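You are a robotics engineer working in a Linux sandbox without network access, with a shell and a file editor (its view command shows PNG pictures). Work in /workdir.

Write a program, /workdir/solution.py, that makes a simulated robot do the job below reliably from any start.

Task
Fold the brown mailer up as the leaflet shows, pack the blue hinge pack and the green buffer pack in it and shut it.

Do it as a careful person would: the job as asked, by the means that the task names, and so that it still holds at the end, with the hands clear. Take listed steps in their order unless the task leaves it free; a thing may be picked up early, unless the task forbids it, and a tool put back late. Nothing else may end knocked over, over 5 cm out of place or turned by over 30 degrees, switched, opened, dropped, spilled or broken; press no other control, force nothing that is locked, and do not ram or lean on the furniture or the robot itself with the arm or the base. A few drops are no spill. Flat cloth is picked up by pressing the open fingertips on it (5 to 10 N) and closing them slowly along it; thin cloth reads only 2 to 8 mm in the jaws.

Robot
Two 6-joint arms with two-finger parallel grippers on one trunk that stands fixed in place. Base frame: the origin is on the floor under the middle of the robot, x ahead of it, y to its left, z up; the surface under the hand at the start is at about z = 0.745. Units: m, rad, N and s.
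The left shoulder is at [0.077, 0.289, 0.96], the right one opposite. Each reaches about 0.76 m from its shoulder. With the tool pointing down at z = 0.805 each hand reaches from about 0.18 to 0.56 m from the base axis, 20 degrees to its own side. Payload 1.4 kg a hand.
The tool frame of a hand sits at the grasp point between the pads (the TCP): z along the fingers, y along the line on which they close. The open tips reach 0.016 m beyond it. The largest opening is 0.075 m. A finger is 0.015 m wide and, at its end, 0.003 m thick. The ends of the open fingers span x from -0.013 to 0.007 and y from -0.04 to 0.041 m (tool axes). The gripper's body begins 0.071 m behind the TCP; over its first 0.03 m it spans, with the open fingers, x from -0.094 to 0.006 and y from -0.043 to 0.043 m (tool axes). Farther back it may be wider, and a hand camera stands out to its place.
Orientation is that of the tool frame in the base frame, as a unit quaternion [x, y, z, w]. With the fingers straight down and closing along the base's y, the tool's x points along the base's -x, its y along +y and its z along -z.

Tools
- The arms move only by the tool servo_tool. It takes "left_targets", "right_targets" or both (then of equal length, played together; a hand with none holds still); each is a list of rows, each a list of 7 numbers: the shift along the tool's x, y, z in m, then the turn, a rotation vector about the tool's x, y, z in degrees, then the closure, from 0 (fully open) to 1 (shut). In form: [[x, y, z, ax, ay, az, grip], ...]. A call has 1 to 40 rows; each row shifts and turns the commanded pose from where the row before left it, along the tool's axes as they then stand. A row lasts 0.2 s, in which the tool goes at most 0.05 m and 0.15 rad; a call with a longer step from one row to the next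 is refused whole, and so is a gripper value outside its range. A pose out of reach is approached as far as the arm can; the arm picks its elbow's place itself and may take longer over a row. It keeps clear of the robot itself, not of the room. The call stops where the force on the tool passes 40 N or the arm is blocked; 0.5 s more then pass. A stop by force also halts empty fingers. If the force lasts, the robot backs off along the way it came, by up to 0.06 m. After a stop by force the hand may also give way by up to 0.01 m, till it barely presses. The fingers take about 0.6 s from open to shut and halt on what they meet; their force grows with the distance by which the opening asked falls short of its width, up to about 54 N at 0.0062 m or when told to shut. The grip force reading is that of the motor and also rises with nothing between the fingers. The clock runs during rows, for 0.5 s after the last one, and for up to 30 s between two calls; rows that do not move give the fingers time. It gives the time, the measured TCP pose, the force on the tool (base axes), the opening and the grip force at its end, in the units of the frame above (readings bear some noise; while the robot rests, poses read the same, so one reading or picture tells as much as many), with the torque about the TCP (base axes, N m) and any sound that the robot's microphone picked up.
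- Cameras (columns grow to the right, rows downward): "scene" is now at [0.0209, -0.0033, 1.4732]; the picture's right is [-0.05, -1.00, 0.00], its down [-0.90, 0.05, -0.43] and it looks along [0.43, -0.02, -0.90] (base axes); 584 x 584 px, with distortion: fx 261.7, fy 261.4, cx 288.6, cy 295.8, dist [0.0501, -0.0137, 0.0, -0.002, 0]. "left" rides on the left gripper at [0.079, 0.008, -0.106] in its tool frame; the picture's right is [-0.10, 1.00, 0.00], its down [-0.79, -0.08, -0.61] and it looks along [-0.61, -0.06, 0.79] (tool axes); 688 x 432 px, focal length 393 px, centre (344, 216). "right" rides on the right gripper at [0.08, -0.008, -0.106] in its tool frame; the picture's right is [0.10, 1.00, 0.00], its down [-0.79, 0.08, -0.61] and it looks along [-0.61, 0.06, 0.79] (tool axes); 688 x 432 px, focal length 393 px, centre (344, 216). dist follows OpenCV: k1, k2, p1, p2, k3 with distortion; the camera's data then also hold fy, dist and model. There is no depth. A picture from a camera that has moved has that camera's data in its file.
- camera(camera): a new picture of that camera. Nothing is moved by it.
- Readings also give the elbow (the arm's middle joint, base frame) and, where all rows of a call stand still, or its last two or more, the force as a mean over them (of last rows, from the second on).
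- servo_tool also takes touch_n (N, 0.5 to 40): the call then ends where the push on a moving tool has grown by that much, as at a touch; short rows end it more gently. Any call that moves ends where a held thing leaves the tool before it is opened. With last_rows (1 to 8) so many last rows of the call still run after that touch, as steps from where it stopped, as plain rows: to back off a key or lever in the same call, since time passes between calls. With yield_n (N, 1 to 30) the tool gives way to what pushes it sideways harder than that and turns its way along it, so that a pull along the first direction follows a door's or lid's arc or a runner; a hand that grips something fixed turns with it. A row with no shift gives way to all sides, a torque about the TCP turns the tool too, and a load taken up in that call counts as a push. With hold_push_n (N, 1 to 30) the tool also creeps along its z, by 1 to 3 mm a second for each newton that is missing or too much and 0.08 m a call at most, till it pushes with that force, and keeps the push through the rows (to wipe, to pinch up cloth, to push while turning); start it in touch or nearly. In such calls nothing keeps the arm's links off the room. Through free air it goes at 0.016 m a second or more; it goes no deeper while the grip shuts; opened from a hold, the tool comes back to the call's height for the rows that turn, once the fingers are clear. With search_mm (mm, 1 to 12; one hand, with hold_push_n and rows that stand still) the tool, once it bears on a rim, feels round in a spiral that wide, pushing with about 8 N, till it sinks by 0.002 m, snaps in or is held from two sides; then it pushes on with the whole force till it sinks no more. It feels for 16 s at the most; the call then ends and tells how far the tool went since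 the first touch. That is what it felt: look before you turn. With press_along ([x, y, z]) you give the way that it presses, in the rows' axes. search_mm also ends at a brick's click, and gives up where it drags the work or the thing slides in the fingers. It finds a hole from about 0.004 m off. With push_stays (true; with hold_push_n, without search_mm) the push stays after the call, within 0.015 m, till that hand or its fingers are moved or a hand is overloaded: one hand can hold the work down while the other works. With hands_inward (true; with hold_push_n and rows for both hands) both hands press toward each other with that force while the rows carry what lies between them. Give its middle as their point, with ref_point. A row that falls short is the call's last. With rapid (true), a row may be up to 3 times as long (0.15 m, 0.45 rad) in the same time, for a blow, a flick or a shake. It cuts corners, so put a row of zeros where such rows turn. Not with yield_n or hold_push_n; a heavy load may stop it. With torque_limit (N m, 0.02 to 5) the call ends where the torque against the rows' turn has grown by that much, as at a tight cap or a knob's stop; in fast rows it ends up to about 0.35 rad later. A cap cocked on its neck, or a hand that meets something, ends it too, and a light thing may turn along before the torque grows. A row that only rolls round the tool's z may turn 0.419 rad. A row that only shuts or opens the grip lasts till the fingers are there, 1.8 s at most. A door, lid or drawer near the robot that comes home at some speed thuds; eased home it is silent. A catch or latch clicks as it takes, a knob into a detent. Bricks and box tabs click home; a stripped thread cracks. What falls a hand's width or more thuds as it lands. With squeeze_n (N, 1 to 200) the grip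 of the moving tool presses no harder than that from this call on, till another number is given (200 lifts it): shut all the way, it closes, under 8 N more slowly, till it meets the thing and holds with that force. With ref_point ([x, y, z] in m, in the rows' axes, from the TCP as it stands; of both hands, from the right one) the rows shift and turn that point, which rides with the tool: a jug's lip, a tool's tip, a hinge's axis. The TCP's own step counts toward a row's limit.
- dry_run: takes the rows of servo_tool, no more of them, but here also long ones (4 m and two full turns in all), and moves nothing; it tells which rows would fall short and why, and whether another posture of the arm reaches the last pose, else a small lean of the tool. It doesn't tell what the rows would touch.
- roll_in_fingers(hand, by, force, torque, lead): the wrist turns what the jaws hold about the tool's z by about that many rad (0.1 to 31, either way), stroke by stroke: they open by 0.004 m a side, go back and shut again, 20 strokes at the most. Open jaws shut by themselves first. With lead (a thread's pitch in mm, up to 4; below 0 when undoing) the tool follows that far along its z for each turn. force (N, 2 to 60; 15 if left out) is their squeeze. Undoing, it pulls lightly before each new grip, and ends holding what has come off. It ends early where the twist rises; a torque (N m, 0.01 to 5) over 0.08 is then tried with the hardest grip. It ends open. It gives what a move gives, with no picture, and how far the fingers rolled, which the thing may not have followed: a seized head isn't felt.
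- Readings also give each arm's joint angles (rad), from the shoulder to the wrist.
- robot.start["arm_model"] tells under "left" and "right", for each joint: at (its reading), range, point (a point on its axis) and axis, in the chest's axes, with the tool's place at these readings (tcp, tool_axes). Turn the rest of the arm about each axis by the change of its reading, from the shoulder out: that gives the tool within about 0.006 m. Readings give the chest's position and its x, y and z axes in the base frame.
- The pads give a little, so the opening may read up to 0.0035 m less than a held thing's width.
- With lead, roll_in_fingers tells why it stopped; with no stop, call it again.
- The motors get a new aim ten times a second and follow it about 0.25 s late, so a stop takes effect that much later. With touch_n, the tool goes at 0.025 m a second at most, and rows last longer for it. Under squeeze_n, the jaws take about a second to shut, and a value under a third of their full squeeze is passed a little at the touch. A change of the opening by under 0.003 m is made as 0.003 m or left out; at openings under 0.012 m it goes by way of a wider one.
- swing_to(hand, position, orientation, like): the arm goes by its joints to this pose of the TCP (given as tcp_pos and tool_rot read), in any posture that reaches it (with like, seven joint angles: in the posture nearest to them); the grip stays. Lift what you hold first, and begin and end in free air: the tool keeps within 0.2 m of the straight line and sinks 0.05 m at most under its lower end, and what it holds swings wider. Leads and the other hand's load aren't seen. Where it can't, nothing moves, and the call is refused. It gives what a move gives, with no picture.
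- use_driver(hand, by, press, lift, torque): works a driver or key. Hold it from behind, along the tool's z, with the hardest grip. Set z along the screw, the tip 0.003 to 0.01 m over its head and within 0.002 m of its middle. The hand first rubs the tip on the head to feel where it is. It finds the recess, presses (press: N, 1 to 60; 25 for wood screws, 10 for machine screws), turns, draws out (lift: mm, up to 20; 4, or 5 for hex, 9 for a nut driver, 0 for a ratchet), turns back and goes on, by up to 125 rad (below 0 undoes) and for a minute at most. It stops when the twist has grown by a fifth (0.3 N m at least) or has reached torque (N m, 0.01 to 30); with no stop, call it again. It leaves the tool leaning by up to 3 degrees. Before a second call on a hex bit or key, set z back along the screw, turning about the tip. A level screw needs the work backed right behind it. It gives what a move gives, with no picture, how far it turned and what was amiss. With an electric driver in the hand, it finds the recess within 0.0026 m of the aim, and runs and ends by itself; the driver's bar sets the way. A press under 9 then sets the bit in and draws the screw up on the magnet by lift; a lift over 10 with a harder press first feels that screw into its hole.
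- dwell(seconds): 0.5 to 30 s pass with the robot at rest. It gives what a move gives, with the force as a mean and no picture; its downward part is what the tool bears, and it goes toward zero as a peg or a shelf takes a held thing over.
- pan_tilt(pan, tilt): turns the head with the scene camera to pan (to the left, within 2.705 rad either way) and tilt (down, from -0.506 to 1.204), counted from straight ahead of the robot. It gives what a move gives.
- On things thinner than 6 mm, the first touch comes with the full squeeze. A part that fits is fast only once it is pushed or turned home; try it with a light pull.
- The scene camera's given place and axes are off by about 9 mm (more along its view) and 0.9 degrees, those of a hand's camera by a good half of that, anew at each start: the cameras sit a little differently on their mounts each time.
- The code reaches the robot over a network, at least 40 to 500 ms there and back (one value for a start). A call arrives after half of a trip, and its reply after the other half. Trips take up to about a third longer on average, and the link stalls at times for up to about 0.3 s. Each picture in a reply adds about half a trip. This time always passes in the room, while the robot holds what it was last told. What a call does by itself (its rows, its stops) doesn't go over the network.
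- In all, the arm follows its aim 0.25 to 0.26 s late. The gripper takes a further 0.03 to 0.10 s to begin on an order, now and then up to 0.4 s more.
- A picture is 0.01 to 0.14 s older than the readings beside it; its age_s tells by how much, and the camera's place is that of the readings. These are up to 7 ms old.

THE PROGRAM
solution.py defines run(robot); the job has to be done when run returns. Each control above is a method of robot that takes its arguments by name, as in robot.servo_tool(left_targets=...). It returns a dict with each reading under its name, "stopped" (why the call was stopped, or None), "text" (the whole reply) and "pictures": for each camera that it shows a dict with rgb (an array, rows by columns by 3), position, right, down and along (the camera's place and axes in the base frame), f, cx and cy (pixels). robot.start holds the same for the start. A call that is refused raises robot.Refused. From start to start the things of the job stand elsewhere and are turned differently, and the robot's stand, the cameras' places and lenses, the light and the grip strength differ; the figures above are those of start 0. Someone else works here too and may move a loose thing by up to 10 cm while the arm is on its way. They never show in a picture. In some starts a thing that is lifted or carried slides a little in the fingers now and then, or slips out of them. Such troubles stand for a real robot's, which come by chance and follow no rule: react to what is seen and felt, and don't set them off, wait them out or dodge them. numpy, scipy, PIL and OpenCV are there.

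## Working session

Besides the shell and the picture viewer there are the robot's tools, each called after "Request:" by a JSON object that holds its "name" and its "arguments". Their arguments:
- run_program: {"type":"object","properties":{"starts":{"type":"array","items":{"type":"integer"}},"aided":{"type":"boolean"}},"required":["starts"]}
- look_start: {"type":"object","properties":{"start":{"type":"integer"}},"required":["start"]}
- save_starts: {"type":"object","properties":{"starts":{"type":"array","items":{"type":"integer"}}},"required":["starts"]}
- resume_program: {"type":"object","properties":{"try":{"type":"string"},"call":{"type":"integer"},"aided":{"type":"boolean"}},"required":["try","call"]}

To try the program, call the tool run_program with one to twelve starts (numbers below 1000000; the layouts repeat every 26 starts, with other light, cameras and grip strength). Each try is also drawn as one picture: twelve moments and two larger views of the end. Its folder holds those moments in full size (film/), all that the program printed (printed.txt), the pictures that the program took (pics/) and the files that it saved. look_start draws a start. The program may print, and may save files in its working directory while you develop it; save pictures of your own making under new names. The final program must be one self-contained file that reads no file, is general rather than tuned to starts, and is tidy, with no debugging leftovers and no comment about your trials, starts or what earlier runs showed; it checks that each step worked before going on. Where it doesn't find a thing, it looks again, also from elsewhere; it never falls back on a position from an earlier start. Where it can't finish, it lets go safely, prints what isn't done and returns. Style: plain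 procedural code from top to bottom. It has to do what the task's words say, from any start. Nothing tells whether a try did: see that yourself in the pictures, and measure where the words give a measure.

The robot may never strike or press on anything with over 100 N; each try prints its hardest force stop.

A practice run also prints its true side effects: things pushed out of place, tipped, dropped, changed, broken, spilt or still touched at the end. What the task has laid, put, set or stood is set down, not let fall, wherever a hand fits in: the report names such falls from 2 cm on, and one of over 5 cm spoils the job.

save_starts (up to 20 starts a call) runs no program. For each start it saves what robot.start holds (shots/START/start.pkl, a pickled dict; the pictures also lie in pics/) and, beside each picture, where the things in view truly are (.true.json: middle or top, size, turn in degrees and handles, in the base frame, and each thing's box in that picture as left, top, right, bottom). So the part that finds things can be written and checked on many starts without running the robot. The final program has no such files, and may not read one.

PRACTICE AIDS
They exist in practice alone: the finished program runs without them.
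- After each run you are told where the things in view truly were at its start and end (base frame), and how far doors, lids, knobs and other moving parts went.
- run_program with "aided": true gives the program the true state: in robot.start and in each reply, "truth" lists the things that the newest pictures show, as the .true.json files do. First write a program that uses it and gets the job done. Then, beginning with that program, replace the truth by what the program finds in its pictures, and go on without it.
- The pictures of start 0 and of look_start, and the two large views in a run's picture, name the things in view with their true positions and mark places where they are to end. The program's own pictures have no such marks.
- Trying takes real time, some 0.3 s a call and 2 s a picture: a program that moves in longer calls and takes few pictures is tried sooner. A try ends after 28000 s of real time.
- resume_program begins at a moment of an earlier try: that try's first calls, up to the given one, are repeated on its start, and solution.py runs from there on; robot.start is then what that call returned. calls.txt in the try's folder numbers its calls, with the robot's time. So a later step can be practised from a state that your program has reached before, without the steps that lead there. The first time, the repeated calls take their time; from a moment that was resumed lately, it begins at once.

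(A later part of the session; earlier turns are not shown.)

```bash
cd /workdir; cat dev/hooks.py; cat dev/mk.py; sed -n 45,60p runs/073_start50/calls.txt; cat src/a_base.py
```

```text
# ==== development hooks
import pickle, sys, traceback
np.set_printoptions(precision=1,suppress=True,linewidth=200)
D=SimpleNamespace(calls=0,log=open('log.txt','w'),ck=[],ang={},true0=None,blank=None,raw=None,things={},surveys=[],last='')
def log(*a): D.log.write(' '.join(str(x) for x in a)+'\n'); D.log.flush()
def _ab(n):
    w=n.split(); return {'front':'F','back':'B','lid':'Lid','tuck':'Tuck'}.get(n) or w[0][0]+{'front':'fe','back':'be','outer':'O','top':'T','inner':'I','wing':'W'}[w[1]]
_TN={'front wall':'F','back wall':'B','lid':'Lid','tuck flap':'Tuck'}
for _s in HANDS: _TN.update({_s+' '+a:_s[0]+b for a,b in (('front ear','fe'),('back ear','be'),('outer wall','O'),('wall top','T'),('inner wall','I'),('lid wing','W'))})
class Proxy:
    def __init__(s,r): s._r=r; s.start=r.start; s.Refused=r.Refused; s.note(r.start)
    def note(s,r):
        t=r.get('truth')
        if t is None: return
        for x in (t['things'] if isinstance(t,dict) else t):
            n=x['name'].replace('brown mailer ','')
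            if n in _TN and 'now' in x: D.ang[_TN[n]]=x['now']
            if n=='brown mailer': D.raw=(np.array(x['centre'])*1e3,x['yaw']+90,x['tilt'])
            if n in PACKS: D.things[n]=(np.array(x['centre'])*1e3,x['yaw']+90,x['tilt'])
    def __getattr__(s,name):
        def f(**kw):
            D.calls+=1
            try: r=getattr(s._r,name)(**kw)
            except s.Refused as e: log('  ! REFUSED',D.calls,name,e); raise
            s.note(r)
            extra=[l for l in r['text'].split('\n') if l and not l.startswith(('time_s','left_','right_','left joints','right joints','chest','head pan','stopped','stops so far','pictures','camera'))] if name!='camera' else []
            if r.get('stopped') or extra: log('  !',D.calls,r.get('stopped') or '',extra)
            return r
        return f
def _inbox(t):
    c=rot_z(D.blank[1]-D.true0[1])@(t[0]-D.true0[0])+D.blank[0] if D.true0 else t[0]; a,o=frame_of(S.box); return a.T@(c-o),t[1]-(D.true0[1]-D.blank[1] if D.true0 else 0)-S.box['yaw'],t[2]
def _state(full=False):
    if D.raw is None: return ''
    p,y,t=_inbox(D.raw); now={n:round(a) for n,a in D.ang.items()}; old=D.last or {}
    s='box %s %.0f%s '%(np.round(p).astype(int),y,' TILT %d'%t if t>2 else '')+' '.join('%s=%d'%(n,a) for n,a in sorted(now.items()) if (a if full else abs(a-old.get(n,0))>1))
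    D.last={n:(a if full or abs(a-old.get(n,0))>1 else old.get(n,0)) for n,a in now.items()}; return s
def _caller():
    f=sys._getframe(2)
    while f.f_code.co_name in ('pinch','<genexpr>','go'): f=f.f_back
    return '%s:%d'%(f.f_code.co_name,f.f_lineno-f.f_code.co_firstlineno)
_go,_wait,_survey,_attempt,_run,_require,_fit,_find,_adjust=go,wait,survey,attempt,run,require,fit_mailer,find_pack,adjust
def go(hand,*way,**kw):
    c=_caller(); _go(hand,*way,**kw); p,R=pose_at(hand,settled_joints(hand)); a=aim(hand); e=p-a.position; w=[x for x in way if x.position is not None]
    short=np.linalg.norm(w[-1].position-a.position) if w else 0
    if c.startswith('park') and np.linalg.norm(e)<4: return
    log('%d t=%.0f %s %s'%(D.calls,S.reply['time_s'],hand[0],c),np.round(p).astype(int),'e',np.round(e).astype(int),'%.0f'%np.linalg.norm(rotation_vector(R@a.tool.T)),'F',np.round(S.reply[hand+'_ft_force']).astype(int),'op %.0f'%opening(hand),'SHORT %.0f'%short if short>2 else '','|',_state())
def wait(seconds):
    _wait(seconds)
    if seconds>1: log('%d   wait %g |'%(D.calls,seconds),_state())
def fit_mailer(view,box,slack):
    b,q=_fit(view,box,slack); m=silhouette(view,b); e=evidence(view); D.q='q=%.2f miss=%d extra=%d'%(q,np.sum((e<0)&grown(m,-1)),np.sum((e>0)&grown(m,20)&~grown(m,1)))
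    if q<=.45: log('  POOR FIT',D.q)
    return b,q
def survey(*g):
    old=dict(S.box); c=_caller()
    try: v=_survey(*g)
    finally: D.surveys.append(dict(call=D.calls,box=old,guesses=g,ang=dict(D.ang)))
    log('%d SURVEY %s at %.0f %.0f %.1f moved %.0f %.0f'%(D.calls,c,S.box['x'],S.box['y'],S.box['yaw'],S.box['x']-old['x'],S.box['y']-old['y']),D.q,' '.join('%s=%.0f'%(_ab(n),S.box[n]) for n in PANELS if S.box[n] not in (0,90)),'\n      TRUE',_state(True))
    return v
def find_pack(view,name):
    r=_find(view,name); t=D.things.get(name)
    log('%d PACK'%D.calls,name,view.camera,r and np.array(r),'true',t and (rot_z(D.blank[1]-D.true0[1])@(t[0]-D.true0[0])+D.blank[0],round((t[1]+D.blank[1]-D.true0[1])%180),t[2])); return r
def adjust(s,f,rough):
    r=_adjust(s,f,rough)
    if len(f)==2:
        log('ADJUST',len(s),'misfit %.2f'%r,{k:round(S.box[k],1) for k in ('x','y','z','yaw')},D.raw,*[(h,S.arm[h].errors) for h in HANDS])
        if D.raw: D.true0=D.raw; D.blank=(frame_of(S.box)[1],S.box['yaw'])
    return r
def require(c,t):
    if not c: log('%d FAILED'%D.calls,t)
    _require(c,t)
def checkpoint(tag):
    D.ck.append(dict(tag=tag,call=D.calls,t=S.reply['time_s'],step=D.step,state=pickle.dumps(({k:v for k,v in vars(S).items() if k not in ('robot','reply')},{k:getattr(D,k) for k in ('ang','true0','blank','raw','things')}))))
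    pickle.dump(dict(ck=D.ck,surveys=D.surveys),open('ck.pkl','wb'))
def attempt(step,*a):
    D.step=[i for i,s in enumerate(_ALL) if s[1:]==(step,*a)][0]; log('== STEP',D.step,step.__name__,*a,'call',D.calls,'t=%.0f'%S.reply['time_s']); checkpoint('step'); r=_attempt(step,*a)
    for n,t in D.things.items():
        if step is pack and n==a[0]: log('   PLACED',*_inbox(t))
    return r
_ALL=list(STEPS); _set_up=set_up
def set_up(robot):
    if RESUME is None: return _set_up(robot)
    ck=pickle.loads(RESUME); assert abs(ck['t']-robot.start['time_s'])<1.5,(ck['t'],robot.start['time_s'])
    s,d=pickle.loads(ck['state']); vars(S).update(s); vars(D).update(d); D.calls=ck['call']; S.robot=robot; S.reply=robot.start
    if 'left_joint angles' not in S.reply: _wait(0.5)
def run(robot):
    STEPS[:]=_ALL[pickle.loads(RESUME)['step'] if RESUME else 0:UNTIL]
    try: _run(Proxy(robot)); log('== END t=%.0f'%S.reply['time_s'],_state(True))
    except BaseException: log(traceback.format_exc()); raise
    finally: checkpoint('end')
_ml=measure_lid
def measure_lid(h):
    r=_ml(h); log('%d LID'%D.calls,r,'true',D.ang.get('Lid')); return r
_spot,_oij=spot_of,offset_in_jaws
def spot_of(v,n):
    r=_spot(v,n); t=D.things.get(n); log('%d SPOT'%D.calls,n[:5],r,'true',t and '%s %.0f %.0f'%_inbox(t)); return r
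def offset_in_jaws(h,n):
    r=_oij(h,n); t=D.things.get(n); log('%d INJAWS'%D.calls,r,'true',t and _inbox(t)[0]*[1,SIDE[h],1]-where(h),t and t[2]); return r
# mk.py [final] [RUN:step] [until=N] : builds solution.py
import sys,glob,pickle
s=''.join(open(f).read() for f in sorted(glob.glob('/workdir/src/*.py'))); A=sys.argv[1:]
if 'final' not in A:
    res=None; until=None
    for a in A:
        if a.startswith('until='): until=int(a[6:])
        elif ':' in a:
            run,step=a.split(':'); d=glob.glob('/workdir/runs/%s*'%run); assert len(d)==1,d
            ck=[c for c in pickle.load(open(d[0]+'/ck.pkl','rb'))['ck'] if c['tag']=='step' and c['step']==int(step)][0]; res=pickle.dumps(ck); print('resume',d[0].split('/')[-1],'call',ck['call'],'t',ck['t'])
    s+=open('/workdir/dev/hooks.py').read()+'RESUME=%r\nUNTIL=%r\n'%(res,until)
    s+=''.join(open('/workdir/dev/'+a).read() for a in A if a.endswith('.py'))
compile(s,'solution.py','exec'); open('/workdir/solution.py','w').write(s); print(len(s.split('\n')),'lines')
45 86.8 s servo_tool
46 87.1 s camera
47 90.8 s servo_tool
48 91.2 s camera
49 95.9 s servo_tool
50 96.2 s camera
51 102.1 s servo_tool
52 103.1 s swing_to
53 107.1 s camera
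54 108.6 s servo_tool
55 109.7 s swing_to
56 110.7 s servo_tool
57 111.7 s swing_to
58 112.1 s camera
59 117.0 s servo_tool
60 119.2 s servo_tool
"""Folds the brown mailer, packs the hinge pack and the buffer pack in it and shuts it.

Lengths are in mm, forces in N and angles in degrees; only joint angles are in rad. A hand's
position is the middle between its fingertips, in the mailer's frame: x from the middle of its floor
towards the lid, y to the left, z up from the table. All poses are written for the left hand and are
mirrored for the right one.
"""
import re
from contextlib import suppress
from types import SimpleNamespace

import cv2
import numpy as np
from scipy.optimize import least_squares
from scipy.spatial.transform import Rotation

HANDS = ('left', 'right')
SIDE = {'left': 1, 'right': -1}
OTHER = {'left': 'right', 'right': 'left'}
TABLE = 745.0       # height of the table
TIP = 16.0          # how far the fingertips reach beyond the TCP
OPEN = 75.0         # widest opening of the jaws
TRUNK = 180.0       # no part of a hand may come nearer to the robot than this x
DOWN = np.diag([-1.0, 1.0, -1.0])

# The six joints that move, and how they follow their commands.
JOINTS = [0, 1, 3, 4, 5, 6]
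MID_POSTURE = np.array([0.7, 0.9, 1.5, 0.8, 1.5, 0.3])
LAG = np.radians([0.36, 0.75, 0.48, 0.35, 0.37, 0.33])
SAG = np.radians([0, 0.1, 0.03, 0, 0, 0])
PLAY = np.radians([0.15, 0, 0, 0, 0, 0])
STIFFNESS = np.array([80, 80, 80, 10, 10, 10]) * 1000.0     # N mm / rad

# Width, length and height of each pack, and the colour channel that stands out in it.
PACKS = {'blue hinge pack': ((55, 95, 21), 2), 'green buffer pack': ((50, 75, 19), 1)}

# What is known at present: the robot, its last reply, the arms, the mailer and the scene camera.
S = SimpleNamespace()


# ---------------------------------------------------------------------------------------- geometry

def vec(*values):
    return np.array(values, float)


def sin(angle):
    return np.sin(np.radians(angle))


def cos(angle):
    return np.cos(np.radians(angle))


def rotation(vector):
    """The matrix of a rotation vector."""
    return cv2.Rodrigues(np.radians(np.asarray(vector, float)))[0]


def rotation_vector(matrix):
    return np.degrees(Rotation.from_matrix(matrix).as_rotvec())


def rot_x(angle):
    return rotation([angle, 0, 0])


def rot_y(angle):
    return rotation([0, angle, 0])


def rot_z(angle):
    return rotation([0, 0, angle])


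def pointing(azimuth, lean, turn=0):
    """Tool axes: fingers down, turned about the vertical, then leant to point towards an azimuth."""
    return rot_z(azimuth) @ rot_y(-lean) @ rot_z(turn - azimuth) @ DOWN


def require(condition, trouble):
    if not condition:
        raise RuntimeError(trouble)


# --------------------------------------------------------------------------------------- the blank

def blank_panels():
    """For each panel of the flat blank: its parent, a point and the axis of its crease, its outline."""
    def both_sides(half):
        return half + [(x, -y) for x, y in half[::-1]]

    tuck = [(263, 93), (303, 93), (315, 89), (322, 81), (324, 72)]
    ear = [(70, 105), (70, 161), (74, 165), (117, 165), (130, 142), (132, 105)]
    wing = [(136, 97), (146, 122), (160, 136), (175, 146), (187, 152), (200, 155), (238, 155),
            (256, 99), (256, 97)]
    panels = {
        'floor': (None, (0, 0), (0, 0), both_sides([(-66.5, 108), (66.5, 108)])),
        'front': ('floor', (-66.5, 0), (0, 1), both_sides([(-134, 105), (-66.5, 105)])),
        'back': ('floor', (66.5, 0), (0, -1), both_sides([(66.5, 105), (135, 105)])),
        'lid': ('back', (135, 0), (0, -1), both_sides([(135, 97), (263, 97)])),
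        'tuck': ('lid', (263, 0), (0, -1), both_sides(tuck)),
    }
    for side, sign in SIDE.items():
        for name, parent, outline in (
                ('front ear', 'front', [(-x, y) for x, y in ear]),
                ('back ear', 'back', ear),
                ('outer', 'floor', [(-68, 108), (-68, 176), (68, 176), (68, 108)]),
                ('top', f'{side} outer', [(-64, 176), (-64, 183), (64, 183), (64, 176)]),
                ('inner', f'{side} top', [(-64, 183), (-61.5, 248), (61.5, 248), (64, 183)]),
                ('wing', 'lid', wing)):
            panels[f'{side} {name}'] = (parent, (0, sign * outline[0][1]), (sign, 0),
                                        [(x, sign * y) for x, y in outline])
    return panels


def sample_outlines(panels):
    """The panels' sides as half planes, and points along them with their panel and outward normal."""
    sides, samples = [], []
    for index, (_, _, _, outline) in enumerate(panels.values()):
        corners = np.array(outline, float)
        runs = np.roll(corners, -1, axis=0) - corners
        lengths = np.linalg.norm(runs, axis=1)
        normals = runs[:, ::-1] * [1, -1] / lengths[:, None]
        normals *= np.sign(np.sum(normals * (corners - corners.mean(0)), axis=1))[:, None]
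        sides.append((normals, np.sum(normals * corners, axis=1)))
        for corner, run, count, normal in zip(corners, runs, (lengths / 5).astype(int), normals):
            samples += [(index, *(corner + run * (k + 0.5) / count), 0, *normal, 0) for k in range(count)]
    samples = np.array(samples)
    return sides, samples[:, 0].astype(int), samples[:, 1:4], samples[:, 4:7]


PANELS = blank_panels()
PANEL_SIDES, EDGE_PANEL, EDGE_POINT, EDGE_NORMAL = sample_outlines(PANELS)


def flat_blank(x, y, z, yaw):
    """A mailer's state: its place on the table and the angle of each crease."""
    return dict(dict.fromkeys(PANELS, 0.0), x=x, y=y, z=z, yaw=yaw)


def frame_of(box):
    return rot_z(box['yaw']), vec(box['x'], box['y'], box['z'])


def panel_frames(box):
    """The rotations and shifts that take the flat panels to their places in the base frame."""
    axes, origin = frame_of(box)
    frames = {None: (axes, origin + [0, 0, 1.5])}
    for name, (parent, point, axis, _) in PANELS.items():
        axes, origin = frames[parent]
        fold, point = rotation(vec(*axis, 0) * box[name]), vec(*point, 0)
        frames[name] = (axes @ fold, axes @ (point - fold @ point) + origin)
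    return np.array([frames[n][0] for n in PANELS]), np.array([frames[n][1] for n in PANELS])


def note_shift(hand, x, y=0, yaw=0):
    """Takes note that a hand has moved the mailer by this much."""
    shift = rot_z(S.box['yaw']) @ vec(x, SIDE[hand] * y, 0)
    S.box['x'] += shift[0]
    S.box['y'] += shift[1]
    S.box['yaw'] += SIDE[hand] * yaw


# ---------------------------------------------------------------------------------------- the arms

def set_up(robot):
    S.robot, S.reply, S.heard = robot, robot.start, ''
    S.box = flat_blank(380, 20, TABLE, 0)
    S.scene, S.tones = None, {}
    S.arm = {}
    for hand in HANDS:
        model = {key: np.array(value) for key, value in robot.start['arm_model'][hand].items()
                 if key in ('axis', 'point', 'at', 'range', 'tcp', 'tool_axes')}
        axes = model['axis'][JOINTS]
        S.arm[hand] = SimpleNamespace(
            axes=axes / np.linalg.norm(axes, axis=1)[:, None], points=model['point'][JOINTS] * 1000,
            home=model['at'][JOINTS], limits=model['range'][JOINTS] + [0.03, -0.03],
            tcp=model['tcp'] * 1000, tool=Rotation.from_matrix(model['tool_axes'].T).as_matrix(),
            chest=np.array(robot.start['chest position']) * 1000, errors=np.zeros(18), mount=None,
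            gap=min(OPEN, opening(hand)))
        take_measured_pose(hand)


def forward(hand, joints):
    """Position, axes and Jacobian of a hand in the base frame."""
    arm = S.arm[hand]
    axes, origin, points, directions = np.eye(3), arm.chest, [], []
    for axis, point, change in zip(arm.axes, arm.points, joints - arm.home):
        points.append(axes @ point + origin)
        directions.append(axes @ axis)
        turn = rotation(axis * np.degrees(change))
        axes, origin = axes @ turn, axes @ (point - turn @ point) + origin
    tool = axes @ arm.tool
    position = axes @ arm.tcp + origin + TIP * tool[:, 2]
    return position, tool, np.hstack([np.cross(directions, position - np.array(points)), directions]).T


def joint_errors(errors, joints):
    """What the joints truly have beyond their readings: an offset and a slope for each."""
    return np.radians(errors[:6] + errors[6:12] * (joints - MID_POSTURE))


def pose_at(hand, joints):
    """A hand's true pose at these readings, in its (mirrored) mailer's frame."""
    position, tool, _ = forward(hand, joints + joint_errors(S.arm[hand].errors, joints))
    axes, origin = frame_of(S.box)
    mirror = np.diag([1, SIDE[hand], 1])
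    return mirror @ axes.T @ (position - origin), mirror @ axes.T @ tool @ mirror


def joints_for(hand, position, tool, joints):
    """The readings, near the given ones, at which a hand comes nearest to a pose."""
    arm = S.arm[hand]
    axes, origin = frame_of(S.box)
    mirror = np.diag([1, SIDE[hand], 1])
    position, tool = origin + axes @ mirror @ position, axes @ mirror @ tool @ mirror
    low, high = arm.limits.T
    joints = np.clip(joints, low, high)
    for _ in range(40):
        at, at_axes, jacobian = forward(hand, joints + joint_errors(arm.errors, joints))
        miss = np.r_[position - at, 40 * np.radians(rotation_vector(tool @ at_axes.T))]
        jacobian[3:] *= 40
        for _ in range(3):
            step = np.linalg.solve(jacobian.T @ jacobian + 20 * np.eye(6), jacobian.T @ miss)
            jacobian[:, ((joints <= low) & (step < 0)) | ((joints >= high) & (step > 0))] = 0
        size = np.abs(step).max()
        joints = np.clip(joints + step * 0.2 / max(size, 0.2), low, high)
        if size < 1e-4:
            break
    return joints


def read_joints(hand):
    return np.array(S.reply[f'{hand}_joint angles'])[JOINTS]


def settled_joints(hand):
    """The readings less the play that the last movement has taken up."""
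    return read_joints(hand) - PLAY * S.arm[hand].way


def opening(hand):
    return S.reply[f'{hand}_opening'] * 1000


def where(hand):
    return pose_at(hand, settled_joints(hand))[0]


def anchor(hand):
    """Tells the robot the commanded pose outright; rows are relative, so their errors would add up."""
    position, tool = S.arm[hand].command
    with suppress(S.robot.Refused):
        S.reply = S.robot.swing_to(hand=hand, position=((position - TIP * tool[:, 2]) / 1000).tolist(),
                                   orientation=Rotation.from_matrix(tool).as_quat().tolist(),
                                   like=list(S.reply[f'{hand}_joint angles']))


def take_measured_pose(hand):
    """Makes the measured pose the commanded one, as the robot does after a stop."""
    arm = S.arm[hand]
    arm.joints = arm.pressed = read_joints(hand)
    arm.way, arm.push = np.zeros(6), np.zeros(3)
    arm.command = forward(hand, arm.joints)[:2]
    anchor(hand)


def at(position=None, tool=None, gap=None, push=(0, 0, 0)):
    """A waypoint: pose, opening and the force to press with. What is None stays as it was."""
    position = None if position is None else np.array(position, float)
    return SimpleNamespace(position=position, tool=tool, gap=gap, push=np.array(push, float))


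def moved(point, x=0, y=0, z=0):
    return at(point.position + [x, y, z], point.tool, point.gap, point.push)


def pressing(point, force):
    """The same waypoint, bearing down with a force."""
    return at(point.position, point.tool, point.gap, (0, 0, -force))


def aim(hand):
    """The waypoint that a hand was last sent to."""
    arm = S.arm[hand]
    return at(*pose_at(hand, arm.joints), arm.gap, arm.push)


def rows_to(hand, joints, gap, push, stretch):
    """Rows that bring a hand to rest at these joints, allowing for its friction and softness."""
    arm = S.arm[hand]
    force = frame_of(S.box)[0] @ (push * [1, SIDE[hand], 1])
    pressed = joints + forward(hand, joints)[2][:3].T @ force / STIFFNESS
    arm.way = np.clip(arm.way + (pressed - arm.pressed) / np.radians(0.15), -1, 1)
    (start, start_axes), (end, end_axes, _) = arm.command, forward(hand, pressed + LAG * arm.way - SAG)
    shift = (end - TIP * end_axes[:, 2]) - (start - TIP * start_axes[:, 2])
    turn = rotation_vector(start_axes.T @ end_axes)
    count = 1 + int(max(np.linalg.norm(shift) / 49, np.linalg.norm(turn) / 8.4) / stretch)
    arm.joints, arm.pressed, arm.gap, arm.push, arm.command = joints, pressed, gap, push, (end, end_axes)
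    return [np.r_[(start_axes @ rotation(turn * k / count)).T @ shift / count / 1000, turn / count,
                  np.clip(1 - gap / OPEN, 0, 1)].tolist() for k in range(count)]


def plan(hand, way, step, turn, stretch=1):
    """The rows for straight moves through waypoints, and the waypoint that each row leads to."""
    arm, rows, legs = S.arm[hand], [], []
    for leg, end in enumerate(way):
        start = aim(hand)
        shift, twist = end.position - start.position, rotation_vector(start.tool.T @ end.tool)
        count = 1 + int(0.999 * max(np.linalg.norm(shift) / step, np.linalg.norm(twist) / turn,
                                    np.linalg.norm(end.push - start.push) / 4))
        for share in np.arange(1, count + 1) / count:
            joints = joints_for(hand, start.position + shift * share, start.tool @ rotation(twist * share),
                                arm.joints)
            # A nearly straight arm swings far for a small step, and would swerve if it were hurried.
            swing = np.degrees(np.abs(joints - arm.joints)[:3].max())
            for left in range(1 + int(swing / max(2, step / 4)), 0, -1):
                rows += rows_to(hand, arm.joints + (joints - arm.joints) / left,
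                                start.gap + (end.gap - start.gap) * share,
                                start.push + (end.push - start.push) * share, stretch)
        legs += [leg] * (len(rows) - len(legs))
    return rows, legs


def play(hand, rows, **options):
    """Sends rows to the robot; returns the index of the row that was stopped, or None."""
    for first in range(0, len(rows), 40):
        S.reply = S.robot.servo_tool(**{f'{hand}_targets': rows[first:first + 40]}, **options)
        S.heard += ' '.join(re.findall(r'heard: (.*)', S.reply['text']))
        if S.reply['stopped']:
            row = re.search(r'row (\d+)', S.reply['stopped'])
            return min(first + (int(row[1]) if row else 1), len(rows)) - 1
    if 'out of reach' in S.reply['text']:
        take_measured_pose(hand)
    return None


def go(hand, *way, step=22, turn=5, **options):
    """Leads a hand through waypoints, by at most `step` mm and `turn` degrees a row.

    A stop relaxes both arms, so the other hand then takes up its hold again before this one goes on.
    """
    last, filled = aim(hand), []
    for point in way:
        given = {key: value for key, value in vars(point).items() if value is not None}
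        last = at(**{**vars(last), **given})
        filled.append(last)
    for _ in range(3):
        rows, legs = plan(hand, filled, step, turn, 3 if options.get('rapid') else 1)
        stopped = play(hand, rows, **options)
        if stopped is None:
            return
        filled, other = filled[legs[stopped]:], OTHER[hand]
        hold = aim(other)
        for each in HANDS:
            take_measured_pose(each)
        if play(other, plan(other, [hold], 4, 2)[0]) is not None:
            for each in HANDS:
                take_measured_pose(each)
    raise RuntimeError(f'the {hand} hand is blocked')


def wait(seconds):
    S.reply = S.robot.dwell(seconds=seconds)


def park(hand):
    """Takes a hand out to its own side, clear of the mailer and of the scene camera's view of it."""
    axes, origin = frame_of(S.box)
    mirror = np.diag([1, SIDE[hand], 1])
    place = mirror @ axes.T @ (vec(290, SIDE[hand] * 400, 930) - origin)
    if np.linalg.norm(place - aim(hand).position) > 3:
        go(hand, at(place, mirror @ axes.T @ DOWN @ mirror, OPEN))
        anchor(hand)


def pinch(hand):
    """Shuts the jaws; tells whether there is card between them."""
    go(hand, at(gap=0))
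    return opening(hand) > 1
```

```bash
cd /workdir; cat src/b_see.py src/c_packs_see.py
```

```text
# ------------------------------------------------------------------------------------- the cameras

def look(camera):
    """A new picture with its camera's lens and true place. The table's brightness is about 1."""
    picture = S.robot.camera(camera=camera)['pictures'][camera]
    colour = cv2.GaussianBlur(picture['rgb'].astype('float32'), (0, 0), 0.7)
    colour /= np.percentile(colour.mean(2), 80)
    axes = np.column_stack([picture['right'], picture['down'], picture['along']])
    view = SimpleNamespace(
        camera=camera, colour=colour, light=colour.mean(2), warm=colour[..., 0] - colour[..., 2],
        position=np.array(picture['position']) * 1000, axes=Rotation.from_matrix(axes).as_matrix(),
        lens=np.array([[picture['f'], 0, picture['cx']], [0, picture.get('fy', picture['f']), picture['cy']],
                       [0, 0, 1]], float), distortion=np.array(picture.get('dist', np.zeros(5)), float),
        clutter=np.zeros(colour.shape[:2], bool))
    if camera in HANDS:
        arm = S.arm[camera]
        if arm.mount is None:
            tool = Rotation.from_quat(S.reply[f'{camera}_tool_rot']).as_matrix()
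            offset = view.position - np.array(S.reply[f'{camera}_tcp_pos']) * 1000
            arm.mount = (tool.T @ offset - [0, 0, TIP], tool.T @ view.axes)
        view.joints = settled_joints(camera)
        view.position, view.axes = hand_camera(camera, view.joints, arm.errors)
    elif S.scene:
        view.position, view.axes, view.clutter = S.scene.position, S.scene.axes, S.scene.clutter
    return view


def camera_mount(hand, errors):
    position, axes = S.arm[hand].mount
    return position + errors[12:15], rotation(errors[15:18]) @ axes


def hand_camera(hand, joints, errors):
    position, tool, _ = forward(hand, joints + joint_errors(errors, joints))
    offset, axes = camera_mount(hand, errors)
    return position + tool @ offset, tool @ axes


def placed(view, position, axes):
    """The same view with its camera in another place."""
    return SimpleNamespace(**dict(vars(view), position=position, axes=axes))


def project(view, points):
    """Pixels of points; those that the lens cannot see are put far outside the picture."""
    seen = (points - view.position) @ view.axes
    depth = np.where(seen[..., 2] > 20, seen[..., 2], np.nan)
    x, y = seen[..., 0] / depth, seen[..., 1] / depth
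    k1, k2, p1, p2, k3 = view.distortion
    r2 = x * x + y * y
    radial = np.where(r2 < 3, 1 + k1 * r2 + k2 * r2 ** 2 + k3 * r2 ** 3, np.nan)
    bent = np.stack([x * radial + 2 * p1 * x * y + p2 * (r2 + 2 * x * x),
                     y * radial + 2 * p2 * x * y + p1 * (r2 + 2 * y * y)], axis=-1)
    return np.nan_to_num(bent * np.diag(view.lens)[:2] + view.lens[:2, 2], nan=-999)


def rays_of(view, pixels):
    flat = cv2.undistortPoints(np.array(pixels, float).reshape(-1, 1, 2), view.lens, view.distortion)
    return np.c_[flat[:, 0], np.ones(len(flat))] @ view.axes.T


def pick(image, pixels):
    return cv2.remap(image, pixels.astype('float32'), None, cv2.INTER_LINEAR)


def grown(mask, pixels):
    """A mask made wider, or narrower, by so many pixels."""
    change = cv2.dilate if pixels > 0 else cv2.erode
    return change(mask.astype('uint8'), np.ones((2 * abs(pixels) + 1,) * 2, 'uint8')) > 0


def shows_card(view, box, pixels):
    """For each pixel, whether a panel of the mailer lies on its ray."""
    rays, hit = rays_of(view, pixels), np.zeros(len(pixels), bool)
    for axes, origin, (normals, limits) in zip(*panel_frames(box), PANEL_SIDES):
        start, runs = (view.position - origin) @ axes, rays @ axes
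        depth = (np.copysign(1.5, start[2]) - start[2]) / (runs[:, 2] + 1e-12)
        hit |= (depth > 0) & ((start[:2] + depth[:, None] * runs[:, :2]) @ normals.T < limits + 0.01).all(1)
    return hit


def edge_points(view, box):
    """Points on the edges of the panels' faces that look at the camera, and the edges' directions."""
    axes, origins = (part[EDGE_PANEL] for part in panel_frames(box))
    points, faces = np.einsum('nij,nj->ni', axes, EDGE_POINT) + origins, axes[:, :, 2]
    points += 1.5 * faces * np.sign(np.sum((view.position - points) * faces, axis=1))[:, None]
    return points, np.cross(np.einsum('nij,nj->ni', axes, EDGE_NORMAL), faces)


def rim(view, box, margin):
    """The edge points on the mailer's outline in a picture: indices, pixels and outward normals."""
    points, directions = edge_points(view, box)
    pixels = project(view, points)
    runs = project(view, points + directions) - pixels
    lengths = np.linalg.norm(runs, axis=1)
    normals = runs[:, ::-1] * [1, -1] / (lengths[:, None] + 1e-9)
    normals[shows_card(view, box, pixels + 0.8 * normals)] *= -1
    free = (lengths > 0.1) & (pixels > 6).all(1) & (pixels < np.array(view.light.shape[::-1]) - 7).all(1)
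    for distance in (-2, -0.8, 0.8, margin):
        free &= shows_card(view, box, pixels + distance * normals) == (distance < 0)
    return np.flatnonzero(free), pixels[free], normals[free]


def robust_step(slopes, shifts, scale, spread, towards=0):
    """The change of some parameters that best explains shifts of edges, heedless of outliers."""
    step = np.zeros(len(spread))
    for _ in range(10):
        weighted = slopes / (1 + ((shifts - slopes @ step) / max(0.5, scale)) ** 2)[:, None]
        information = slopes.T @ weighted
        step = np.linalg.solve(information + np.diag(1 / spread ** 2),
                               weighted.T @ shifts + towards / spread ** 2)
    return step, information, np.sum(np.abs(shifts - slopes @ step) < 1)


# ---------------------------------------------------------------- measuring the arms by the blank

# Where a hand stands to picture the blank (x from the robot, y from the blank), and how it points.
LOOKS = [((320, 110, 170), (0, 0, 0)), ((350, 50, 100), (0, 0, -30)),
         ((340, 130, 130), (-90, 30, 0)), ((370, 170, 160), (0, 0, -90)),
         ((430, 130, 120), (-90, 15, -100)), ((320, 100, 100), (-90, 15, -70)),
         ((360, 20, 150), (-60, 25, -20)), ((420, 170, 90), (-90, 45, -30)),
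         ((380, 200, 120), (0, 25, -60)), ((340, 70, 140), (0, 10, 20))]
BLANK = flat_blank(0, 0, 0, 0)


def match_blank(view, box, reach, turn):
    """How well, and where near a place, the flat blank fits the picture laid out on the table."""
    grid = np.arange(-350 - reach, 351 + reach, 4.0)
    x, y = np.meshgrid(grid + box['x'], grid + box['y'], indexing='ij')
    pixels = project(view, np.stack([x, y, np.full_like(x, box['z'] + 3)], axis=-1))
    light = pick(view.light, pixels)
    lit, warmth = light > 0.45, pick(view.warm, pixels) / np.maximum(light, 0.45)
    require(lit.any(), f'the {view.camera} camera does not see the table')
    low, high = np.percentile(warmth[lit], (15, 90))
    card = ((np.clip((warmth - low) / (high - low + 1e-6), 0, 1) - 0.5) * lit).astype('float32')
    matches = []
    for yaw in box['yaw'] + np.arange(-turn, turn + 0.1, 1.5):
        shape = np.zeros((176, 176), 'uint8')
        for *_, outline in PANELS.values():
            corners = np.array(outline) @ rot_z(yaw)[:2, :2].T + 350
            cv2.fillPoly(shape, [np.int32(corners[:, ::-1] * 4)], 1, shift=4)
        template = np.float32(2.0 * shape - grown(shape, 8))
        scores = cv2.matchTemplate(card, template, cv2.TM_CCORR) / shape.sum()
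        row, column = np.unravel_index(scores.argmax(), scores.shape)
        matches.append((scores.max(), box['x'] + 4 * row - reach, box['y'] + 4 * column - reach, yaw))
    score, x, y, yaw = max(matches)
    return score, flat_blank(x, y, box['z'], yaw)


def seen_from(box, position, axes):
    box_axes, origin = frame_of(box)
    return box_axes.T @ (position - origin), box_axes.T @ axes


def blank_edges(view, reach):
    """The blank's outline in a picture, with the shift from each point to the edge that is seen."""
    indices, pixels, normals = rim(view, BLANK, np.clip(reach, 3, 8))
    if len(indices) == 0:
        return indices, pixels, normals, np.zeros(0)
    steps = np.arange(-reach - 7, reach + 7.1, 0.5)
    across = pixels[:, None] + normals[:, None] * steps[:, None]
    warm, lit = pick(view.warm, across), pick(view.light, across) > 0.45
    drop = (warm[:, 12:-16] - warm[:, 16:-12]) * (lit[:, 22:-6] | lit[:, 28:]) * lit[:, :-28]
    best = drop.argmax(1)
    middle = np.clip(best, 1, drop.shape[1] - 2)
    before, peak, after = (drop[np.arange(len(best)), middle + k] for k in (-1, 0, 1))
    between = np.clip((after - before) / np.maximum(2 * peak - before - after, 1e-6), -1, 1)
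    shifts = steps[14 + best] + between / 4
    found = drop.max(1) > 0.05
    return indices[found], pixels[found], normals[found], shifts[found]


def sight_blank(view):
    """The view with its camera placed in the blank's frame by the blank's edges, or None."""
    view = placed(view, *seen_from(S.box, view.position, view.axes))
    view = placed(view, *seen_from(match_blank(view, BLANK, 60, 7.5)[1], view.position, view.axes))
    for reach in (24, 16, 10, 6, 4, 3):
        indices, pixels, normals, shifts = blank_edges(view, reach)
        if len(indices) < 40:
            return None
        points = edge_points(view, BLANK)[0][indices]
        nudged = [placed(view, view.position + d[:3], rotation(d[3:]) @ view.axes) for d in np.eye(6) / 100]
        slopes = np.column_stack([np.sum((project(each, points) - pixels) * normals, axis=1) * 100
                                  for each in nudged])
        step, information, fitting = robust_step(slopes, shifts, reach / 6, vec(10, 10, 10, 3, 3, 3))
        view = placed(view, view.position + step[:3], rotation(step[3:]) @ view.axes)
    view.covariance = 4 * np.linalg.inv(information + 1e-4 * np.eye(6))
    return view if fitting > max(40, 0.6 * len(indices)) else None


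def fingertip_pixels(view, errors):
    """Where the open fingertips belong in a hand camera's picture."""
    half = OPEN / 2 + 1.2
    return project(placed(view, *camera_mount(view.camera, errors)), np.array([[4, -half, 0], [4, half, 0]]))


def find_fingertips(views):
    """The tops of the two dark shapes that stay put in a hand camera's pictures."""
    light, tips = np.percentile([view.light for view in views], 85, axis=0), []
    for left, top in np.int32(fingertip_pixels(views[0], np.zeros(18)) - [65, 70]):
        window = cv2.resize(np.float32(light[top:top + 150, left:left + 130]), None, fx=4, fy=4)
        dark = window < (np.percentile(window, 3) + np.median(window[:80])) / 2
        labels = cv2.connectedComponents(dark.astype('uint8'))[1]
        require(labels[-1].any(), 'a fingertip is not in sight')
        rows, columns = np.nonzero(labels == np.bincount(labels[-1][labels[-1] > 0]).argmax())
        column = columns[rows < rows.min() + 10].mean()
        tips.append((left + (column + 0.5) / 4 - 0.5, top + rows.min() / 4 - 0.5))
    return np.array(tips)


def adjust(sightings, fingertips, rough):
    """Finds the errors of both arms and the blank's place that explain the hand cameras' pictures."""
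    spread = np.r_[np.tile([1.5] * 3 + [3] * 3 + [0.7] * 6 + [4] * 3 + [0.7] * 3, 2), 10, 10, 0.7, 1.5]
    prior = np.r_[np.zeros(36), rough['x'], rough['y'], TABLE, rough['yaw']]
    weights = []
    for view in sightings:
        jacobian = forward(view.camera, view.joints)[2] * np.radians(0.07) * np.repeat([1, 57.3], 3)[:, None]
        covariance = view.covariance + jacobian @ jacobian.T + np.diag(np.repeat([0.3, 0.04], 3) ** 2)
        weights.append(np.linalg.cholesky(np.linalg.inv(covariance)).T)

    def misfit(values):
        errors, parts = dict(left=values[:18], right=values[18:36]), [(values - prior) / spread]
        for view, weight in zip(sightings, weights):
            camera = hand_camera(view.camera, view.joints, errors[view.camera])
            position, axes = seen_from(flat_blank(*values[36:]), *camera)
            miss = weight @ np.r_[view.position - position, rotation_vector(view.axes @ axes.T)]
            parts.append(miss / (1 + miss @ miss / 30) ** 0.25 if len(sightings) > 6 else miss)
        for view, tips in fingertips:
            parts.append((fingertip_pixels(view, errors[view.camera]) - tips).ravel() / 0.7)
        return np.concatenate(parts)

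    place = [S.box[key] for key in ('x', 'y', 'z', 'yaw')]
    values = np.r_[S.arm['left'].errors, S.arm['right'].errors, place]
    result = least_squares(misfit, values, x_scale=spread, max_nfev=8)
    S.arm['left'].errors, S.arm['right'].errors = result.x[:18], result.x[18:36]
    S.box = flat_blank(*result.x[36:])
    return result.fun[40:].std()


def find_blank():
    """The flat blank's rough place, looked for with the head turned several ways if need be."""
    pan, tilt = S.robot.start['head pan, tilt']
    for turn, nod in ((0, 0), (0.3, -0.15), (-0.3, -0.15)):
        S.reply = S.robot.pan_tilt(pan=pan + turn, tilt=tilt + nod)
        score, box = match_blank(look('scene'), flat_blank(380, 20, TABLE, 0), 200, 21)
        if score > 0.3:
            return box
    raise RuntimeError('the flat mailer is not to be seen')


def calibrate():
    """The arms lie some degrees off their readings; the blank serves as a gauge to measure that."""
    S.scene = None
    for hand in HANDS:
        park(hand)
    S.box = rough = find_blank()
    sightings, fingertips = [], []
    for hand in HANDS:
        views = []
        for (x, y, z), attitude in LOOKS:
            go(hand, at((x - rough['x'], y, z), pointing(*attitude), OPEN))
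            views.append(look(hand))
            sightings += filter(None, [sight_blank(views[-1])])
            if len(views) in (1, 3):
                adjust(sightings, fingertips, rough)
        park(hand)
        require(sum(view.camera == hand for view in sightings) >= 6, f'the {hand} camera sees too little')
        fingertips.append((views[0], find_fingertips(views)))
    misfit = adjust(sightings, fingertips, rough)
    view = look('scene')
    now = match_blank(view, rough, 120, 9)[1]
    require(np.hypot(now['x'] - rough['x'], now['y'] - rough['y']) < 7, 'the mailer has been moved')
    require(misfit < 2, 'the pictures of the blank do not agree')
    view = sight_blank(view)
    require(view, 'the edges of the blank are not to be seen')
    for camera in (*HANDS, 'scene'):
        learn_tones(next(sighting for sighting in sightings + [view] if sighting.camera == camera))
    axes, origin = frame_of(S.box)
    S.scene = SimpleNamespace(position=origin + axes @ view.position, axes=axes @ view.axes,
                              clutter=grown((brownness(view) > 0.35) & ~grown(silhouette(view, BLANK), 3), 1))
    S.lead = 'left' if S.box['y'] < 0 else 'right'


# ---------------------------------------------------------------- following the mailer as it folds

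def silhouette(view, box):
    mask = np.zeros(view.light.shape, 'uint8')
    for axes, origin, (*_, outline) in zip(*panel_frames(box), PANELS.values()):
        corners = project(view, np.array(outline) @ axes[:, :2].T + origin)
        cv2.fillPoly(mask, [np.int32(np.round(corners * 16))], 1, shift=4)
    return mask > 0


def learn_tones(sighting):
    """Notes how warm the colours of the table and of the card are to a camera."""
    card, lit = silhouette(sighting, BLANK), sighting.light > 0.45
    warmth = sighting.warm / np.maximum(sighting.light, 0.1)
    table = grown(card, 12) & ~grown(card, 3)
    S.tones[sighting.camera] = [np.median(warmth[part & lit]) for part in (table, grown(card, -2))]


def brownness(view):
    """About 0 on the table and 1 on card."""
    table, card = S.tones[view.camera]
    return (view.warm - table * view.light) / np.maximum(view.light, 0.2) / (card - table)


def evidence(view):
    """Above 0 where a pixel speaks for card, below 0 where it speaks against it."""
    return np.float32(np.clip(brownness(view) * 1.25, 0, 1) - 0.5) * ~view.clutter


def match_mailer(view, box, reach, turn):
    """The mailer's state, shifted and turned to where its silhouette fits the picture best."""
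    field, middle = np.pad(evidence(view), reach), vec(box['x'], box['y'], box['z'] + 50)
    scale = (project(view, middle + np.eye(3)[:2]) - project(view, middle)).T
    matches = []
    for yaw in box['yaw'] + np.arange(-turn, turn + 0.1, 3):
        mask = np.uint8(silhouette(view, dict(box, yaw=yaw)))
        left, top, width, height = cv2.boundingRect(mask)
        scores = cv2.matchTemplate(field[top:top + height + 2 * reach, left:left + width + 2 * reach],
                                   np.float32(mask[top:top + height, left:left + width]), cv2.TM_CCORR)
        row, column = np.unravel_index(scores.argmax(), scores.shape)
        matches.append((scores.max(), *np.linalg.solve(scale, vec(column - reach, row - reach)), yaw))
    _, x, y, yaw = max(matches)
    return dict(box, x=box['x'] + x, y=box['y'] + y, yaw=yaw)


def fit_mailer(view, box, slack):
    """Fits the mailer's place and the creases that have slack; also gives the share of edges that fit."""
    prior, slack = box, dict(slack, x=30, y=30, yaw=10)
    brown, warm = np.float32(brownness(view)), np.float32(view.warm - S.tones[view.camera][0] * view.light)
    for reach in (6, 5, 4, 3, 2, 2, 2):
        indices, pixels, normals = rim(view, box, 2.5)
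        steps = np.arange(-reach - 3, reach + 3.1, 0.25)
        across = pixels[:, None] + normals[:, None] * steps[:, None]
        warmth, card = pick(warm, across), pick(brown, across)
        drop = (warmth[:, 8:-16] - warmth[:, 16:-8]) * (card[:, 24:] < 0.4) * (card[:, :-24] > 0.5)
        found = (drop.max(1) > 0.03) & (pick(np.float32(view.clutter), across).max(1) < 0.5)
        nudged = [edge_points(view, dict(box, **{name: box[name] + 0.1}))[0][indices] for name in slack]
        slopes = np.column_stack([np.sum((project(view, p) - pixels) * normals, axis=1) * 10 for p in nudged])
        towards = vec(*(prior[name] - box[name] for name in slack))
        step, _, fitting = robust_step(slopes[found], steps[12 + drop.argmax(1)][found], reach / 3,
                                       vec(*slack.values()), towards)
        box = dict(box, **{name: box[name] + change for name, change in zip(slack, step)})
    return box, fitting / len(indices)


def likeliest(view, boxes):
    field = evidence(view)
    return max(boxes, key=lambda box: field[silhouette(view, box)].sum())


def survey(*guesses):
    """Parks both hands and finds the mailer anew. Each guess is a way that some creases may now stand.

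    Those creases are measured, too, unless the best guess has them exactly flat or exactly square.
    """
    for hand in HANDS:
        park(hand)
    for reach, turn in ((20, 9), (60, 30)):
        view = look('scene')
        boxes = [match_mailer(view, dict(S.box, **guess), reach, turn) for guess in guesses or [{}]]
        box = likeliest(view, boxes)
        slack = {name: 6 if 5 < box[name] < 85 and name != 'front' else 2
                 for name in PANELS if box[name] not in (0, 90)}
        box, share = fit_mailer(view, box, slack)
        if share > 0.45:
            S.box.update({name: box[name] for name in {'x', 'y', 'yaw', 'back'}.union(*guesses)})
            return view
    raise RuntimeError('the mailer does not look as it should')

# ------------------------------------------------------------------------------- finding the packs

def pack_colour(view, name):
    """The pixels that have a pack's colour, judged against the grey of the table beside the mailer."""
    x, y = np.meshgrid(np.arange(260, 560, 10), np.r_[-520:-130:10, 140:530:10])
    table = pick(view.colour, project(view, np.stack([x, y, np.full_like(x, TABLE)], axis=-1)))
    table = table[table.mean(2) > 0.45]
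    colour = view.colour / (np.median(table, axis=0) if len(table) else 1)
    channel = PACKS[name][1]
    own, others = colour[..., channel], np.delete(colour, channel, axis=2)
    return (own - others.mean(2) > 0.11 + 0.05 * own) & (own - others.max(2) > 0.07)


def on_level(view, pixels, height):
    """Where the rays of pixels meet a level this high above the table."""
    rays = rays_of(view, pixels)
    return view.position + rays * (S.box['z'] + height - view.position[2]) / np.minimum(rays[:, 2:], -1e-3)


def coloured_points(view, name, height):
    """Where a pack's colour is seen on a level this high above the table, in the mailer's frame."""
    pixels = np.argwhere(pack_colour(view, name))[:, ::-1]
    axes, origin = frame_of(S.box)
    return (on_level(view, pixels, height) - origin) @ axes if len(pixels) else np.zeros((0, 3))


def spot_of(view, name):
    """The middle of a pack's colour in the mailer's frame, however the pack lies, or None."""
    points = coloured_points(view, name, 20)[:, :2]
    points = points[(np.abs(points) < (200, 520)).all(1)]
    if len(points):
        points = points[np.linalg.norm(points - np.median(points, axis=0), axis=1) < 80]
    return np.percentile(points, (5, 95), axis=0).mean(0) if len(points) > 80 else None


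def find_pack(view, name):
    """The x, y and bearing of a pack that lies flat on the table and in full view, or None."""
    width, length, height = PACKS[name][0]
    corners = np.array([(x * length / 2, y * width / 2, z * height)
                        for x in (-1, 1) for y in (-1, 1) for z in (0, 1)])
    directions = np.array([cos(np.arange(0, 360, 15)), sin(np.arange(0, 360, 15))])
    coloured = pack_colour(view, name)
    count, labels = cv2.connectedComponents(np.uint8(grown(coloured, 4)))
    fits = []
    for label in range(1, count):
        pixels = np.argwhere(coloured & (labels == label))[:, ::-1]
        if len(pixels) < 60:
            continue
        middle, extents = on_level(view, pixels, height).mean(0), (pixels @ directions).max(0)
        if not (200 < middle[0] < 650 and abs(middle[1]) < 650):
            continue
        scale = np.linalg.norm(middle - view.position) / view.lens[0, 0]

        def misfit(place):
            outline = project(view, corners @ rot_z(place[2]).T + [place[0], place[1], S.box['z']])
            return ((outline @ directions).max(0) - extents) * scale - place[3]

        for bearing in (0, 45, 90, 135):
            guess = [*middle[:2], bearing, 0]
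            fit = least_squares(misfit, guess, loss='soft_l1', diff_step=1e-3, max_nfev=30)
            fits.append(((fit.fun.std() + abs(fit.x[3]) / 3) / (2.6 + 0.6 * scale), *fit.x[:3]))
    return min(fits)[1:] if fits and min(fits)[0] < 1 else None
```

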